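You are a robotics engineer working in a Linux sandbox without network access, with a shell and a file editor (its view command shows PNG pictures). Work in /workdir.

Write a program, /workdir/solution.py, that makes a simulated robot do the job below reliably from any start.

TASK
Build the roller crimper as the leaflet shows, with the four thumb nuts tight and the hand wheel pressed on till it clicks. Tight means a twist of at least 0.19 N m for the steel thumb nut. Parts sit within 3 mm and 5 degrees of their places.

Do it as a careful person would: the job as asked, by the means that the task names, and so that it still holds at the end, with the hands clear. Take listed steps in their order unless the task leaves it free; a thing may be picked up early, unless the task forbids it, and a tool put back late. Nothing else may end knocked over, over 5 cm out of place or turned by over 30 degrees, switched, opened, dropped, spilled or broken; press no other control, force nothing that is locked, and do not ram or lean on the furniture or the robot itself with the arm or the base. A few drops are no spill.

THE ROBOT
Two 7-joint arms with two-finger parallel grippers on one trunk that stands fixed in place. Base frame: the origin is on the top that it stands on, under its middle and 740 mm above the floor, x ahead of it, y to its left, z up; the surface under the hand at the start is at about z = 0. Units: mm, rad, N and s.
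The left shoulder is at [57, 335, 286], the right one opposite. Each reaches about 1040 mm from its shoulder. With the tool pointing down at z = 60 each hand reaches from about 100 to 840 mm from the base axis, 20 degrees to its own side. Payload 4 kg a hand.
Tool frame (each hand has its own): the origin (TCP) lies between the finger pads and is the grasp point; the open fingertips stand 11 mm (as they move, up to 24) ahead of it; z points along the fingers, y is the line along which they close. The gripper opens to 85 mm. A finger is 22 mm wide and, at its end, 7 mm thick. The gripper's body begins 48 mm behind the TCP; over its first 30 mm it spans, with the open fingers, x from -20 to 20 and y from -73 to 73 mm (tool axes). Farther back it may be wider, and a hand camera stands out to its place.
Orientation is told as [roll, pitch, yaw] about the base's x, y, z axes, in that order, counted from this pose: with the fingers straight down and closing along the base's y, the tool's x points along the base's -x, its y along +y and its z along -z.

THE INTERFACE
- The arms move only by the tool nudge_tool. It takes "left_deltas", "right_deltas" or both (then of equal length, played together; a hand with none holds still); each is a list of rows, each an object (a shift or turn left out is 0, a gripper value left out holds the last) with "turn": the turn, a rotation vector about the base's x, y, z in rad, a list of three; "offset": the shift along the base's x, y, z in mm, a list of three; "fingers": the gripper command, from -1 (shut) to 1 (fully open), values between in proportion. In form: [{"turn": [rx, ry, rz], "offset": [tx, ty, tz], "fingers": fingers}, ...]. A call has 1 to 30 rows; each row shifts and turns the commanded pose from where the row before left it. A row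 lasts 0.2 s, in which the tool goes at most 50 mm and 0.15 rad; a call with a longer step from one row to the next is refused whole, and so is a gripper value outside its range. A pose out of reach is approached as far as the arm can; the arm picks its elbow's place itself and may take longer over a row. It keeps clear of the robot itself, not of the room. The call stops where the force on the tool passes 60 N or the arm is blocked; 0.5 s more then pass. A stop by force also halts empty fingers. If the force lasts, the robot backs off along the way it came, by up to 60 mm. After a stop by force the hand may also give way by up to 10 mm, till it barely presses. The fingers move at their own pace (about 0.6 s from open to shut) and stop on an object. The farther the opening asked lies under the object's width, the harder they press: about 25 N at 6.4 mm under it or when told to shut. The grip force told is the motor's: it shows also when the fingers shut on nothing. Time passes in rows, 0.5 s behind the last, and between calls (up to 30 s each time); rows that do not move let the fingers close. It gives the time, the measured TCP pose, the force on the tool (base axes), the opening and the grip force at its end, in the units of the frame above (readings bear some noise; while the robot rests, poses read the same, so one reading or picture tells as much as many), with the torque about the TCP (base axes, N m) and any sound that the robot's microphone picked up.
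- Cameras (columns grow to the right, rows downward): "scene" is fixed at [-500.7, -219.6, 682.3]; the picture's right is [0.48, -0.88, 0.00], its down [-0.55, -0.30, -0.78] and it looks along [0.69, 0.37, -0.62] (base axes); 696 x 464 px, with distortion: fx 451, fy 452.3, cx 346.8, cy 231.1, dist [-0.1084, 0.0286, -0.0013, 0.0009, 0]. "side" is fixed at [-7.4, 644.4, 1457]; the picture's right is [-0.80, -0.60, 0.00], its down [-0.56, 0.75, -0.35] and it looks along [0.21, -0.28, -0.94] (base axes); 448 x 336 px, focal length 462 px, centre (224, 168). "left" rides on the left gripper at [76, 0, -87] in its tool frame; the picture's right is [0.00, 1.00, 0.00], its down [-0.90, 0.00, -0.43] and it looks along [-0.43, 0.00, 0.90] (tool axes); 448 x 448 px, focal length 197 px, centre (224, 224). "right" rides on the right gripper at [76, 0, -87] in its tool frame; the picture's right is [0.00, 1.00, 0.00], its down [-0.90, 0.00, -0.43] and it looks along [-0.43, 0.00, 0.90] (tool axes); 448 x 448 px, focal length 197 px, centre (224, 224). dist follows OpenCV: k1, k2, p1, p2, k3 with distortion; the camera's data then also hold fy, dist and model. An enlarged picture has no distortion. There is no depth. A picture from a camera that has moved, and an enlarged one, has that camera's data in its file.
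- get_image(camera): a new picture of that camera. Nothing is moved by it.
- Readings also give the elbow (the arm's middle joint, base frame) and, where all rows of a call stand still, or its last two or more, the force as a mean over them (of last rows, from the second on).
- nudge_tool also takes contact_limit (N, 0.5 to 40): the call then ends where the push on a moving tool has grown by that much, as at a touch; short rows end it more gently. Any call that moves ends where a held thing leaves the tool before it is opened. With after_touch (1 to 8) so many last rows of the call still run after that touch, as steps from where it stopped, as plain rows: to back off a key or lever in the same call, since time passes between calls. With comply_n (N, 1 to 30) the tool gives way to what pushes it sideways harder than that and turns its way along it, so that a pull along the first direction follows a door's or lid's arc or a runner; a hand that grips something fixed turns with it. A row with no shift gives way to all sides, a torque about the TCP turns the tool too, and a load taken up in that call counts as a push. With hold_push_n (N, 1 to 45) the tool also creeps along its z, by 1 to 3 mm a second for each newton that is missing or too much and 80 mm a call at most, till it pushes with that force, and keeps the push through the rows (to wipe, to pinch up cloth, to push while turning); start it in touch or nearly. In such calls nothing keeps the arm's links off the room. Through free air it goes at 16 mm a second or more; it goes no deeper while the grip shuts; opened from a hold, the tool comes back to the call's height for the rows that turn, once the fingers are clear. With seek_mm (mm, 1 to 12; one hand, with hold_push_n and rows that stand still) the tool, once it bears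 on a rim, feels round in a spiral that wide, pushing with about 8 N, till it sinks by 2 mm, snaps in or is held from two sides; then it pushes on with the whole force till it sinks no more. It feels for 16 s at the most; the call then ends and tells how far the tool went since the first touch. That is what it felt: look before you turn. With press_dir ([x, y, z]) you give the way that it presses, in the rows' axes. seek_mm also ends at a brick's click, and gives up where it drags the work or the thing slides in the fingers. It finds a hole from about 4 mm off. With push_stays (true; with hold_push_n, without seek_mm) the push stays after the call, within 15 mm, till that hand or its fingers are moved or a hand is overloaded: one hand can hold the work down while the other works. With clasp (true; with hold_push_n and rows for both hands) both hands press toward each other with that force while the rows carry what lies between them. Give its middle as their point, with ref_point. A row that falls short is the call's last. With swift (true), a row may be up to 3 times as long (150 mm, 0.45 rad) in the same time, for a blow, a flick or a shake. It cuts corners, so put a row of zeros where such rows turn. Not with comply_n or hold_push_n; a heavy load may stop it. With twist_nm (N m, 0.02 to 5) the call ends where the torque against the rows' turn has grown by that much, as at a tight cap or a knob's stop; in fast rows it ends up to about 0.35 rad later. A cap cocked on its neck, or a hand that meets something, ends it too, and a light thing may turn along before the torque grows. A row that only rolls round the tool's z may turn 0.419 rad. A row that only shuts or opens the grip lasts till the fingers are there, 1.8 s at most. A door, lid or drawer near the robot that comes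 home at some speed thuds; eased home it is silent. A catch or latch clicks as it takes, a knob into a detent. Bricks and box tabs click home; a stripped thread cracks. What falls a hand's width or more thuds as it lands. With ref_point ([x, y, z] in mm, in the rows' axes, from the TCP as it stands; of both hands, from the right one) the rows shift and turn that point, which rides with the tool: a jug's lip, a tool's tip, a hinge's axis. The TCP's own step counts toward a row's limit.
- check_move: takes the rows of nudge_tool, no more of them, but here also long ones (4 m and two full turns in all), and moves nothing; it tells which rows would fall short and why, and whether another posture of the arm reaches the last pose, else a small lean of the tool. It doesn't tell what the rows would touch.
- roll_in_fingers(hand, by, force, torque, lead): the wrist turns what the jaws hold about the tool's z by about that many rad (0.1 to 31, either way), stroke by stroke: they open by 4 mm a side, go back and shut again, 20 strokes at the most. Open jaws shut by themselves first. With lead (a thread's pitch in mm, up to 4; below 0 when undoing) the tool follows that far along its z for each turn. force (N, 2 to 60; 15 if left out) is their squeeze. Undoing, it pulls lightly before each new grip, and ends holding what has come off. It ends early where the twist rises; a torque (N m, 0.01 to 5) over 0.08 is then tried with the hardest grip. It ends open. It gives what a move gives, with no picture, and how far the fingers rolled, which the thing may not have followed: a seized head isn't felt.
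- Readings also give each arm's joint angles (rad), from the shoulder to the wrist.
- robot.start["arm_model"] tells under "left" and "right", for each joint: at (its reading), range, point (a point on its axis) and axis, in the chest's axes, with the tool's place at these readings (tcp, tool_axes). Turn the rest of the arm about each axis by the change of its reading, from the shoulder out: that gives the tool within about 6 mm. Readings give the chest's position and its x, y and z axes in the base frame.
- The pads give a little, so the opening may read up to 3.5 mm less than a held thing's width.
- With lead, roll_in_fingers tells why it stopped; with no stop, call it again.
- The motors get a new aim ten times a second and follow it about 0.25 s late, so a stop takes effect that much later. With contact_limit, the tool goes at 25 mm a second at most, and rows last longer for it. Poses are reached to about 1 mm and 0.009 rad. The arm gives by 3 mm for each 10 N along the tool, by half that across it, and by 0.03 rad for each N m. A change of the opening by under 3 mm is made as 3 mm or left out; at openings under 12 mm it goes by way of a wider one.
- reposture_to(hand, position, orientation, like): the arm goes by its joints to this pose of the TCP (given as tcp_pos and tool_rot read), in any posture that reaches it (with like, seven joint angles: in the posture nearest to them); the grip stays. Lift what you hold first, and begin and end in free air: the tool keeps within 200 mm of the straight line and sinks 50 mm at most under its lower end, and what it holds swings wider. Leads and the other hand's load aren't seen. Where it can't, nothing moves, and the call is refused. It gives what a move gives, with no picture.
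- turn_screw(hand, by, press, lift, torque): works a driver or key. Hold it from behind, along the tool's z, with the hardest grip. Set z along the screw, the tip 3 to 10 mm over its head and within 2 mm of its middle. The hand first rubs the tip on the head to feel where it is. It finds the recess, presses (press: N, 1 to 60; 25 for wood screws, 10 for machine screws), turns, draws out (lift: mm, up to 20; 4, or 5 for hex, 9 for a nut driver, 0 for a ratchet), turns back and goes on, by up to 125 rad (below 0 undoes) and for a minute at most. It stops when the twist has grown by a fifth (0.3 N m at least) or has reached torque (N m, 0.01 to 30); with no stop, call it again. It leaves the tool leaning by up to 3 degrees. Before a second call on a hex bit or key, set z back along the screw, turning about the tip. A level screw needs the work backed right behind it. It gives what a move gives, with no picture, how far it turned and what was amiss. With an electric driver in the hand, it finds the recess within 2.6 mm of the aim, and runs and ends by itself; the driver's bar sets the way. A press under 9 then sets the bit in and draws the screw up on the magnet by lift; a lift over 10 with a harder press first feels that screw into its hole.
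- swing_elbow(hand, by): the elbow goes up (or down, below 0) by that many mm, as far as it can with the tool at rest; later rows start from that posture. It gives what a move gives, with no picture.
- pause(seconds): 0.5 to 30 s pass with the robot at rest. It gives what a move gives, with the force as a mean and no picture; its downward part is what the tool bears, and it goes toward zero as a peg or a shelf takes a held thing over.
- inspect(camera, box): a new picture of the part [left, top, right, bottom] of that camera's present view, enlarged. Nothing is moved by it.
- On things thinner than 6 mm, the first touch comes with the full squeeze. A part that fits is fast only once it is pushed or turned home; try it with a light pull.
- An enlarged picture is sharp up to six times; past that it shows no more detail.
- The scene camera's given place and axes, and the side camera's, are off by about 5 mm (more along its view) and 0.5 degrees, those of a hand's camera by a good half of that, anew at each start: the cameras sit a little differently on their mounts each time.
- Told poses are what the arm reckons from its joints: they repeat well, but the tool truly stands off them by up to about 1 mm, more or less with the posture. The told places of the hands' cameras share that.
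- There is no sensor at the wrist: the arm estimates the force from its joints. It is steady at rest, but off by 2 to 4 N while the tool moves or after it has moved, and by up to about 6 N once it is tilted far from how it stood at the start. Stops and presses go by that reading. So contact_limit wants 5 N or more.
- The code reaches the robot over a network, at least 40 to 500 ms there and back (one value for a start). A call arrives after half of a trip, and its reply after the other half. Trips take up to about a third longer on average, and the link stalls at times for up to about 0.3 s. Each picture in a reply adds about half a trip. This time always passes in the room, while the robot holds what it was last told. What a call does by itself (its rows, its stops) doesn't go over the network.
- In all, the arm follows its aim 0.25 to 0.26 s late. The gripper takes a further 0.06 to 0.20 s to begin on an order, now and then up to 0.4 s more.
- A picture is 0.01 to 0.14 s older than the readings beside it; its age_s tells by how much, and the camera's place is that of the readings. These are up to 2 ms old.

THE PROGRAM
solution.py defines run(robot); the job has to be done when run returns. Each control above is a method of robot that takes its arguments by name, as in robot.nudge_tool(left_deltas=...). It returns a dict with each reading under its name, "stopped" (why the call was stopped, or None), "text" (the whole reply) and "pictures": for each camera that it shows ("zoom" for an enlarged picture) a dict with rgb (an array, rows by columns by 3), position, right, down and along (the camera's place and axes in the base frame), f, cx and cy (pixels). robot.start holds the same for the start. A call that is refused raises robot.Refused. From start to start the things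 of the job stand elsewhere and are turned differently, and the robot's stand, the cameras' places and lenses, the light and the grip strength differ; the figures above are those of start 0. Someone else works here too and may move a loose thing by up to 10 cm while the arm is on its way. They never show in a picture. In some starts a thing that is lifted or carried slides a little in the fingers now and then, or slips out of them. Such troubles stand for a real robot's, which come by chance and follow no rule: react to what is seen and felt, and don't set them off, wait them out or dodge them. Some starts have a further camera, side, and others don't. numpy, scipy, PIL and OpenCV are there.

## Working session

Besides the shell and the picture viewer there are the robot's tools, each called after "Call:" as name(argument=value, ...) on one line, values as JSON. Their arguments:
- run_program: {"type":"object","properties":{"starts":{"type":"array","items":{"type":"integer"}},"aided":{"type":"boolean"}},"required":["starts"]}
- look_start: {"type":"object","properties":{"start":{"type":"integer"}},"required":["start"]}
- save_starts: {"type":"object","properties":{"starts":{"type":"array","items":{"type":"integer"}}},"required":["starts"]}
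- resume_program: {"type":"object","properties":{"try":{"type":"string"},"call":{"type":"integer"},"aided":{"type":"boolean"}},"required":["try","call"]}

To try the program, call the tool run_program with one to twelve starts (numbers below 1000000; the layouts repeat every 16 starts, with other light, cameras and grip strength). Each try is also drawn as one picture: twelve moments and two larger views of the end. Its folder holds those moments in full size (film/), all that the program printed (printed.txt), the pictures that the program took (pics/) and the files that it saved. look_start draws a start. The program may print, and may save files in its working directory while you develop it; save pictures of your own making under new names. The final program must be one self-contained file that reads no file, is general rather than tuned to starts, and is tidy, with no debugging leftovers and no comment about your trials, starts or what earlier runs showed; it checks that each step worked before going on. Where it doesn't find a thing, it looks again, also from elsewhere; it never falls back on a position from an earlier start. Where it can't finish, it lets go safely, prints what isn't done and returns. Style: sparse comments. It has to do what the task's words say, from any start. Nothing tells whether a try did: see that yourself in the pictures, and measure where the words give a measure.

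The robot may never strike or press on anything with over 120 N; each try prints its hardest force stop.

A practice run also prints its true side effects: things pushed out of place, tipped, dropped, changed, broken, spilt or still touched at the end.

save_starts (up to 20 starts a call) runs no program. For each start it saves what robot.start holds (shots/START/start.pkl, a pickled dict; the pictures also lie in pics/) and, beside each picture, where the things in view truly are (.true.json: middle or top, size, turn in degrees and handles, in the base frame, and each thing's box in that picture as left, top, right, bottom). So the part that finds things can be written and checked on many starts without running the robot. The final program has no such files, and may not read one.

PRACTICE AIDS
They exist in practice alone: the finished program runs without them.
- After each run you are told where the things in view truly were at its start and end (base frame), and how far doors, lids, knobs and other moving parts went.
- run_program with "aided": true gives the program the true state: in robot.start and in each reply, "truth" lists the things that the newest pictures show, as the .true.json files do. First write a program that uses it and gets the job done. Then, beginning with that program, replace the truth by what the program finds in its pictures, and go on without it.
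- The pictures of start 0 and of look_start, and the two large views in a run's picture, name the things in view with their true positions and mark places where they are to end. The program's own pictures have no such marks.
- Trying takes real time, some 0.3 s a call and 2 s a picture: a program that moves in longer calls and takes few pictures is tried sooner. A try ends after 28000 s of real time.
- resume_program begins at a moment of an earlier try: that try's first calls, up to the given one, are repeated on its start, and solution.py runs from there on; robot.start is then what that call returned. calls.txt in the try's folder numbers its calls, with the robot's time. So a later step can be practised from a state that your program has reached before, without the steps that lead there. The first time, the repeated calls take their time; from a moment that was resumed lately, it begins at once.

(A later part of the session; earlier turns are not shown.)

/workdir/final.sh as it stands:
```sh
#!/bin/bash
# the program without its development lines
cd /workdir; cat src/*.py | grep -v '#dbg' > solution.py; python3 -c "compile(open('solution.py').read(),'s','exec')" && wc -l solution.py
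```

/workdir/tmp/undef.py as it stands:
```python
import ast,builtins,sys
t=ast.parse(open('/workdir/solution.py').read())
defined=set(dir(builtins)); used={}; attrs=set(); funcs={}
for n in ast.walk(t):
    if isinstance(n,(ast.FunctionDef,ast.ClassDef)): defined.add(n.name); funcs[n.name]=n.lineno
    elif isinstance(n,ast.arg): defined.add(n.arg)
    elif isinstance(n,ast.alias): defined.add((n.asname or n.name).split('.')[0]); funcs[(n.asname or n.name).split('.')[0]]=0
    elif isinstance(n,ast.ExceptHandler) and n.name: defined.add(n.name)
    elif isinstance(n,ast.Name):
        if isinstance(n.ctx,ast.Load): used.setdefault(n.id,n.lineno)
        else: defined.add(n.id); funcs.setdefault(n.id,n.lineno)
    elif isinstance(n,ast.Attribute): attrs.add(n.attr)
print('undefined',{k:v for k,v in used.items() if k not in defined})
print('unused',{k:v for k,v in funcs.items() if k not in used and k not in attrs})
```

```bash
cd /workdir && ./final.sh && python3 tmp/undef.py; awk 'length>120' solution.py | wc -l; grep -n "dbg\|trace(\|tell(\|snapshot(\|mark(" solution.py; grep -n "print(" solution.py; grep -n "#" solution.py; python3 -m pyflakes solution.py 2>&1 | head
```

```text
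2122 solution.py
undefined {}
unused {'run': 2112, '_': 1181}
0
2075:                print(f'Trying again: {trouble}.')
2109:            print(f'While finishing: {trouble}.')
2118:        print('The roller crimper is built.')
2121:        print(f'Stopped: {trouble}. Not fitted: {", ".join(undone)}.')
39:# ---------------------------------------------------------------- geometry
94:# A solid is (pose, half sizes, radius of the edges along its z): a box or a cylinder.
185:# ---------------------------------------------------------------- the robot's build
266:# ---------------------------------------------------------------- the kit
383:# The leaflet's steps in their order, with the seats in the plate's frame.
464:# ---------------------------------------------------------------- pictures and outlines
784:# ---------------------------------------------------------------- finding things
1040:# ---------------------------------------------------------------- one arm
1209:# ---------------------------------------------------------------- moving about the bench
1372:# ---------------------------------------------------------------- keeping track of the parts
1606:# ---------------------------------------------------------------- taking and setting down
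1794:        # One view tells little of how far off a small part is.
1883:# ---------------------------------------------------------------- the job
1990:        # The press has bent the arm and taken up the roller's end play; both are undone.
python3.13: No module named pyflakes
```

```bash
cd /workdir && sed -n 1,470p solution.py
```

```text
"""Builds the roller crimper of the leaflet with two arms and their hand cameras.

Poses are 4 x 4 matrices in mm. The plate's frame has its origin on the table under the middle of
the four studs, x toward the hand wheel's end and y toward the leaflet.
"""
import itertools
from collections import namedtuple
from contextlib import contextmanager, suppress
from dataclasses import dataclass
from functools import cached_property, lru_cache

import cv2
import numpy as np
from scipy.sparse.csgraph import dijkstra
from scipy.spatial.transform import Rotation

inv = np.linalg.inv
norm = np.linalg.norm
EX, EY, EZ = np.eye(3)
CLOCK = np.arange(12) * np.pi / 6


class Trouble(Exception):
    """A step did not work."""


class Astray(Trouble):
    """A part is not where it should be; place is where it was last."""

    def __init__(self, message, place):
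        super().__init__(message)
        self.place = place


class Lost(Trouble):
    """A part is nowhere to be seen, or out of reach."""


# ---------------------------------------------------------------- geometry

def pose(p=(0, 0, 0), R=np.eye(3)):
    T = np.eye(4)
    T[:3, :3], T[:3, 3] = R, p
    return T


def shift(x=0., y=0., z=0.):
    return pose((x, y, z))


def turn(vector):
    return pose(R=cv2.Rodrigues(np.array(vector, float))[0])


def twist(x):
    return pose(x[:3]) @ turn(x[3:])


def rotvec(T):
    return Rotation.from_matrix(T[:3, :3]).as_rotvec()


def carry(T, points):
    return np.asarray(points, float) @ T[:3, :3].T + T[:3, 3]


def unit(v):
    return v / np.maximum(norm(v, axis=-1, keepdims=True), 1e-9)


def ramp(v, low, high):
    return np.clip((v - low) / (high - low), 0, 1)


def about(point, T):
    """The motion T with its turn taken about a point."""
    return pose(point) @ T @ pose(-np.asarray(point))


def gap(A, B):
    """Distance and angle between two poses."""
    return norm(A[:3, 3] - B[:3, 3]), norm(rotvec(A @ inv(B)))


def blend(A, B, k):
    R = turn(k * rotvec(B @ inv(A)))[:3, :3] @ A[:3, :3]
    return pose(A[:3, 3] + k * (B[:3, 3] - A[:3, 3]), R)


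def grid(*axes):
    return np.stack(np.meshgrid(*axes, indexing='ij'), -1).reshape(-1, len(axes)).astype(float)


# A solid is (pose, half sizes, radius of the edges along its z): a box or a cylinder.

def box(centre, half, radius=0.):
    return pose(centre), np.array(half, float), radius


def rod(a, b, radius):
    a, b = np.array(a, float), np.array(b, float)
    z = unit(b - a)
    x = unit(np.cross(EY if abs(z[1]) < .9 else EX, z))
    T = pose((a + b) / 2, np.column_stack([x, np.cross(z, x), z]))
    return T, np.array([radius, radius, norm(b - a) / 2]), radius


def moved(T, solids):
    return [(T @ S, half, radius) for S, half, radius in solids]


def depths(local, half, radius):
    """Signed distances to a solid of points in its own frame."""
    x, y, z = np.moveaxis(np.abs(local) - half, -1, 0)
    x, y = x + radius, y + radius
    side = np.sqrt(np.maximum(x, 0) ** 2 + np.maximum(y, 0) ** 2) + np.minimum(np.maximum(x, y), 0) - radius
    return np.sqrt(np.maximum(side, 0) ** 2 + np.maximum(z, 0) ** 2) + np.minimum(np.maximum(side, z), 0)


def distance(solids, points):
    """Signed distance from each point to the nearest solid."""
    return np.min([depths((points - T[:3, 3]) @ T[:3, :3], half, radius) for T, half, radius in solids], 0)


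def hidden(solids, eye, points, grow=0.):
    """Which points have a solid between them and the eye."""
    out = np.zeros(len(points), bool)
    for T, half, radius in solids:
        o, d = (eye - T[:3, 3]) @ T[:3, :3], (points - eye) @ T[:3, :3] + 1e-9
        a, b = (-half - grow - o) / d, (half + grow - o) / d
        near, far = np.minimum(a, b), np.maximum(a, b)
        near, far = np.maximum(near.max(1), 0), np.minimum(far.min(1), 1)
        hit = near < far
        if radius:
            k = np.clip(-(d[:, :2] @ o[:2]) / (d[:, :2] ** 2).sum(1), near, far)
            hit &= norm(o[:2] + k[:, None] * d[:, :2], axis=1) < radius + grow
        out |= hit
    return out


def at_height(ray, z):
    """Where a line of sight (origin, direction) is at this height."""
    origin, way = ray
    return origin + np.multiply.outer((z - origin[2]) / way[2], way)


def hull_points(solid, grow=0.):
    T, half, radius = solid
    if not radius:
        return carry(T, grid(*[(-h, h) for h in half + grow]))
    angles, r, h = np.arange(16) * np.pi / 8, radius + grow, half[2] + grow
    return carry(T, [(r * np.cos(a), r * np.sin(a), z) for a in angles for z in (-h, h)])


def beads(solids):
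    """Spheres (x, y, z, r) that fill the solids."""
    out = []
    for T, half, radius in solids:
        r = radius if radius and half[2] > radius / 3 else min(half.min(), 14)
        spans = np.maximum(half - r, 0)
        points = grid(*[np.linspace(-s, s, int(np.ceil(2 * s / max(r, 6) - .15)) + 1) if s > 1 else [0]
                        for s in spans])
        out.append(np.c_[carry(T, points), np.full(len(points), r)])
    return np.vstack(out)


def spacing(solids, spheres, T=np.eye(4)):
    """The least gap between the solids and the spheres, these carried by T."""
    frames, halves, radii = (np.array(column) for column in zip(*solids))
    points, sizes = carry(T, spheres[:, :3]), spheres[:, 3]
    middle = points.mean(0)
    bounds = depths(np.einsum('ni,nij->nj', middle - frames[:, :3, 3], frames[:, :3, :3]), halves, radii)
    bounds -= (norm(points - middle, axis=1) + sizes).max()
    low, high = (points - sizes[:, None]).min(0), (points + sizes[:, None]).max(0)
    outside = np.abs(frames[:, :3, 3] - (low + high) / 2) - (high - low) / 2 - \
        np.einsum('nij,nj->ni', np.abs(frames[:, :3, :3]), halves)
    bounds, least = np.maximum(bounds, outside.max(1)), np.inf
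    for i in np.argsort(bounds):
        if bounds[i] >= least:
            break
        least = min(least, (depths((points - frames[i, :3, 3]) @ frames[i, :3, :3], halves[i], radii[i]) - sizes).min())
    return least


# ---------------------------------------------------------------- the robot's build

DOWN = pose(R=np.diag([-1., 1, -1]))
UPPER_ARM, FOREARM, WRIST = 420.8, 314.3, 309.5
SHOULDERS = {'left': np.array([60, 330, 285.8]), 'right': np.array([60, -330, 285.8])}
JOINT_SIGNS = {'left': np.array([-1, 1, 1, 1, 1, 1, 1]), 'right': np.array([1, 1, -1, 1, -1, 1, -1])}
JOINT_LIMITS = np.array([2.95, 2.1, 3, 2.47, 2, 1.98, 2.8])
LENS = pose((76.4, 0, -86.8), np.column_stack([EY, unit(np.array([-.9028, 0, -.43])),
                                               unit(np.array([-.43, 0, .9028]))]))
FOCAL, PIXELS = 196.6, 448
POST = [rod((0, 0, 0), (0, 0, 92), 49), box((-18, 0, 101), (96, 31, 14)), rod((-82, 0, 88), (-82, 0, 128), 33),
        rod((0, 0, 110), (-170, 0, 730), 19), rod((-168, 0, 720), (-168, 0, 890), 23),
        box((-130, 0, 850), (70, 110, 65))]


def column(side):
    x, y, z = SHOULDERS[side]
    return [rod((x, y, 0), (x, y, z + 45), 47), box((x - 40, y, 45), (18, 30, 45))]


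def fingertip(width):
    """How far the fingertips stand ahead of the TCP."""
    return np.interp(width, [0, 17, 30, 42, 53, 64, 75, 85], [24, 24.3, 23.6, 22.4, 20.6, 18.1, 14.8, 11])


def fingers(width):
    tip, w = fingertip(width), width / 2
    solids = [box((0, 0, -76), (20, 42, 28))]
    for s in (-1, 1):
        solids += [box((0, s * (w + 3.5), tip - 19), (11, 3.5, 19)), box((0, s * (w + 8), tip - 25), (9, 5.5, 19)),
                   box((0, s * (w + 16), tip - 52), (14, 16, 11)),
                   box((0, s * (46 + .13 * width), -68), (14, 19, 24))]
        root, end = np.array([0, 13.2 * s, -77.5]), np.array([0, s * (w + 7.7), tip - 44.5])
        solids.append((pose((root + end) / 2, np.column_stack([EX, np.cross(unit(end - root), EX), unit(end - root)])),
                       np.array([19.5, 6, norm(end - root) / 2 + 6]), 0))
    return solids


def gripper(width):
    return fingers(width) + [
        rod((0, 0, -102), (0, 0, -178), 38), box((-42, 0, -101), (13, 13, 19)), box((80, 0, -99), (19, 14, 19)),
        box((52, 0, -114), (16, 9, 9)), rod((0, 0, -140), (0, 0, -355), 46), box((52, 0, -172), (28, 46, 24))]


@lru_cache(None)
def hand(width, corners=False):
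    """The gripper as spheres, and as points at the corners of its fingers."""
    points = np.vstack([hull_points(solid) for solid in fingers(width)[1:]])
    return np.r_[beads(gripper(width)), np.c_[points, np.zeros(len(points))][:None if corners else 0]]


def joints(side, T):
    """Joint angles for a tool pose with the elbow up, or None out of reach."""
    w = T[:3, 3] - WRIST * T[:3, 2] - SHOULDERS[side]
    bend = (w @ w - UPPER_ARM ** 2 - FOREARM ** 2) / (2 * UPPER_ARM * FOREARM)
    if abs(bend) > .95:
        return None
    q1, q4 = np.arctan2(w[1], w[0]), np.arccos(bend)
    q2 = np.arctan2(norm(w[:2]), w[2]) - np.arctan2(FOREARM * np.sin(q4), UPPER_ARM + FOREARM * bend)
    M = inv(turn(q1 * EZ) @ turn((q2 + q4) * EY)) @ T
    s = 1 if M[0, 2] >= 0 else -1
    return np.array([q1, q2, 0, q4, np.arctan2(s * M[1, 2], s * M[0, 2]), s * np.arccos(np.clip(M[2, 2], -1, 1)),
                     np.arctan2(-s * M[2, 1], s * M[2, 0])])


def in_reach(q):
    return q is not None and (np.abs(q) <= JOINT_LIMITS).all()


def chain(side, q):
    """Elbow and tool pose at these joint angles."""
    A = pose(SHOULDERS[side]) @ turn(q[0] * EZ) @ turn(q[1] * EY) @ turn(q[2] * EZ) @ shift(z=UPPER_ARM)
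    B = A @ turn(q[3] * EY) @ shift(z=FOREARM) @ turn(q[4] * EZ) @ turn(q[5] * EY)
    return A[:3, 3], B @ turn((q[6] + np.pi) * EZ) @ shift(z=WRIST)


def links(side, elbow, T):
    wrist = T[:3, 3] - WRIST * T[:3, 2]
    return [rod(SHOULDERS[side], elbow + 45 * unit(elbow - SHOULDERS[side]), 55), rod(elbow, wrist, 50)]


# ---------------------------------------------------------------- the kit

PLATE_TOP, STUD_TOP, PIN_TOP, STUB_END = 10., 122., 24., 156.
STUDS = [(x, y) for x in (-122, 122) for y in (-25, 25)]
PINS = [(-70, -54), (70, -54), (-50, 45), (50, 45)]
TABLETOP = box((0, 0, -50), (2000, 2000, 50))
SLAB = box((0, 0, PLATE_TOP / 2), (145, 75, PLATE_TOP / 2))
PEGS = [rod((x, y, 0), (x, y, top), 3) for places, top in ((STUDS, STUD_TOP), (PINS, PIN_TOP)) for x, y in places]
MARKS = [rod((x, -62, 0), (x, -62, PLATE_TOP), 8) for x in (-30, 0, 30)]
LEAFLET_SIZE, LEAFLET_SLOPE = (420, 297), np.radians(60)
TILTS = (0, .1, -.1, .2, -.2, .3, -.3, .4, -.4, .6, -.6, .8, -.8)


@dataclass(frozen=True)
class Kind:
    """A kind of part, about its middle: x is the length or the lying axis, z is up as it is fitted.

    rest is the height of its middle as it is laid out; bite is how far the fingertips go below its top.
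    """
    name: str
    count: int
    form: str
    size: tuple
    colour: str
    rest: float
    bite: float
    holes: tuple = ()
    bore: float = 3.6
    grooves: tuple = ()

    @property
    def half(self):
        return np.array(self.size) / 2

    @property
    def axis(self):
        return EZ if self.form == 'ring' else EX

    @property
    def cradled(self):
        return self.form in ('roller', 'wheel')

    def solids(self):
        if self.form == 'bar':
            return [box((0, 0, 0), self.half)]
        return [rod(a * self.axis, b * self.axis, r) for a, b, r in self.sections()]

    def symmetries(self):
        count = 18 if self.form == 'ring' else 1 if self is DRIVE or self is WHEEL else 2
        return [turn(2 * np.pi * i / count * EZ) for i in range(count)]

    def depth(self, direction, start=0.):
        """How far its surface is from its middle, or from start, in one of its own directions."""
        k = np.arange(0, 120, .1)
        return k[np.argmax(distance(self.solids(), start + k[:, None] * direction) > -.01)]

    def face(self, up):
        """Of its own directions that can point up while it rests, the nearest to this one."""
        if self.form == 'bar':
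            return np.sign(up) * (np.arange(3) == np.abs(up).argmax())
        along = up @ self.axis
        return np.sign(along) * self.axis if abs(along) > .7 else unit(up - along * self.axis)

    def turns(self, up):
        """How many quarter turns in the hand set it the right way up, when this direction points up."""
        x, y, z = self.face(up)
        if self.cradled:
            return int(abs(x) > .5)
        return 0 if z > .5 else 2 if z < -.5 or (abs(y) > .5 and self.size[0] > 70) else 1

    def laid(self, T, level=0., up=None):
        """The pose nearest to T in which it rests on a level."""
        up = self.face(T[2, :3] if up is None else up)
        now = T[:3, :3] @ up
        R = turn(np.arccos(np.clip(now[2], -1, 1)) * unit(np.cross(now, EZ))) @ pose(R=T[:3, :3])
        return shift(*T[:2, 3], level + self.depth(-up)) @ R

    def tidy(self, T):
        """The same pose, with a roller or wheel spun about its axis till its z points up."""
        return T @ turn(-np.arctan2(T[2, 1], T[2, 2]) * EX) if self.cradled and abs(T[2, 0]) < .9 else T

    def outline(self, eye):
        return part_outline(self, eye)

    def sections(self):
        """The cylinders of a round part as (from, to, radius), the main one first."""
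        x, y, z = self.half
        if self is NUT:
            return [(-3.4, z, y), (-z, 0, 7.8)]
        if self.form != 'roller':
            return [(-x, x, y)]
        shaft = [(x, 136, 5), (136, 145, 8), (145, STUB_END, 5)] if self.colour == 'gold' else [(x, 136, 5)]
        return [(-x, x, y), (-136, -x, 5)] + shaft


LOWER = Kind('lower bearing block', 2, 'bar', (70, 18, 26), 'black', 13, 12.5, (-25, 25), grooves=(1,))
DOUBLE = Kind('double bearing block', 2, 'bar', (70, 18, 30), 'white', 15, 11.5, (-25, 25), grooves=(1, -1))
CAP = Kind('bearing cap', 2, 'bar', (70, 18, 28), 'red', 14, 10.5, (-25, 25), grooves=(-1,))
TABLE = Kind('feed table', 1, 'bar', (200, 36, 40), 'wood', 20, 12, (-70, 70), 4.4)
STOP = Kind('depth stop', 1, 'bar', (160, 18, 52), 'blue', 26, 16, (-50, 50), 4.6)
BUSH = Kind('spring bush', 4, 'ring', (16, 16, 16), 'yellow', 8, 13, (0,))
NUT = Kind('thumb nut', 4, 'ring', (25, 25, 14), 'steel', 7, 11.5, (0,), 3.3)
PLAIN = Kind('plain roller', 1, 'roller', (220, 30.5, 30.5), 'steel', 23.3, 23)
DRIVE = Kind('drive roller', 1, 'roller', (220, 30.5, 30.5), 'gold', 23.3, 23)
WHEEL = Kind('hand wheel', 1, 'wheel', (23.6, 46.2, 46.2), 'black', 30.3, 33)
CRADLE = Kind('roller cradle', 2, 'bar', (158, 34, 14), 'wood', 7, 0)
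SADDLE = Kind('wheel cradle', 1, 'bar', (32, 42, 14), 'wood', 7, 0)


def block_seats(z):
    return [shift(x, 0, PLATE_TOP + z) @ turn(np.pi / 2 * EZ) for x in (-122, 122)]


def ring_seats(z):
    return [shift(x, y, PLATE_TOP + z) for x, y in STUDS]


# The leaflet's steps in their order, with the seats in the plate's frame.
SEATS = {LOWER: block_seats(13), PLAIN: [shift(z=PLATE_TOP + 26)], DOUBLE: block_seats(41),
         DRIVE: [shift(z=PLATE_TOP + 56)], CAP: block_seats(70), BUSH: ring_seats(92), NUT: ring_seats(107),
         WHEEL: [shift(156, 0, PLATE_TOP + 56)], TABLE: [shift(0, -54, PLATE_TOP + 20)],
         STOP: [shift(0, 45, PLATE_TOP + 26)]}


@dataclass(eq=False)
class Part:
    kind: Kind
    pose: np.ndarray
    score: float = 1.
    askew: bool = False

    @property
    def upright(self):
        return not self.askew and not self.kind.turns(self.pose[2, :3])

    def solids(self):
        return moved(self.pose, self.kind.solids())

    def cradle(self):
        kind = SADDLE if self.kind is WHEEL else CRADLE
        return Part(kind, kind.laid(self.pose, 0, EZ))

    def overlaps(self, other):
        if gap(self.pose, other.pose)[0] > self.kind.half[0] + other.kind.half[0] + 20:
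            return False
        return spacing(self.solids()[:1], beads(other.solids()[:1])) < -1


def closing_lines(kind, up):
    """Directions in the part's frame along which the fingers could close on it."""
    if kind.form == 'bar':
        lines = [*np.eye(3), *-np.eye(3)]
    else:
        along = abs(up @ kind.axis)
        side = unit(np.cross(up, kind.axis)) if along < .99 else EY
        count = 24 if along > .7 else 2
        lines = [carry(turn(2 * np.pi * i / count * kind.axis), side) for i in range(count)] + [kind.axis, -kind.axis]
    return [y for y in lines if kind.depth(y) < 36 and abs(y @ up) < .72]


PADS = grid((-10, -7, -3.5, 0, 3.5, 7, 10), (-.5, .5), np.arange(-33, -2, 3))


def pinches(kind, tip, width):
    """Whether both pads bear on the part, with the fingertips at this pose in its frame."""
    gaps = distance(kind.solids(), carry(tip, PADS * [1, width, 1])).reshape(7, 2, -1)
    return gaps.min() > -1 and (gaps[1:-1].min((0, 2)) < .5).all()


def grasps(part):
    """Ways to hold a part: (tool pose in its frame, width, cost, whether it serves to lift, turn or drag it)."""
    kind, up = part.kind, part.pose[2, :3]
    for y in closing_lines(kind, up):
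        z = unit(up - y * (y @ up))
        x = np.cross(y, z)
        frame, options = pose(R=np.column_stack([x, y, z])), []
        long = bool(kind.size[0] > 60 and abs(x[0]) > .5)
        end = kind.half[0] + (13 if kind.form == 'roller' else -12)
        for along in [0, 6, -6, 12, -12] + [24, -24] * long + [end, -end] * (long and kind.size[0] > 100):
            centre = along * (EX if long else x)
            width, top = 2 * kind.depth(y, centre * long), kind.depth(z, centre * long)
            low = -3 if part.askew else max(top - (kind.bite if part.upright else 22), 2.5 - top)
            for tilt, level in itertools.product(TILTS, {low, max(low, -3), max(low, top - 7)}):
                s, c = np.sin(tilt), np.cos(tilt)
                tip = pose(centre) @ frame @ shift(-16 * s * c, 0, level + 11 * abs(s))
                cost = 3 * abs(tilt) + .25 * (level - low) + min(abs(along) * (.2 if long else .4), 15)
                options.append((tip, tilt, width, cost, 'drag' if abs(along) > 40 else 'lift'))
        for tilt in (.82, .97, 1.12, -.45, -.6, -.75):
            side, s, c = np.sign(tilt), np.sin(abs(tilt)), np.cos(tilt)
            if not part.askew and kind.turns(side * x) < kind.turns(up):
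                tip = shift(side * (11 * c - min(kind.depth(x) - 2, 12)), 0, 11 * s - min(kind.depth(z) - 2, 12))
                options.append((frame @ tip, tilt, 2 * kind.depth(y), 3 * min(abs(tilt - .97), abs(tilt + .6)), 'turn'))
        for tip, tilt, width, cost, use in options:
            tip = tip @ DOWN @ turn(tilt * EY)
            if pinches(kind, tip, width):
                yield tip @ shift(z=-fingertip(width)), width, cost + 2 * (width > 60) + 4 * abs(y @ up), use


# ---------------------------------------------------------------- pictures and outlines

def tints(rgb):
    """Redness, blueness and brightness, all as logarithms; colours that glare has bleached are restored."""
    r, g, b = np.moveaxis(np.log(rgb + 8), -1, 0)
    glare = ramp(rgb[..., 1], 195, 255) ** 2
    return np.stack([(1 + 2.2 * glare) * (r - g), (1 + 2.2 * glare) * (b - g), g + .4 * glare], -1)
```

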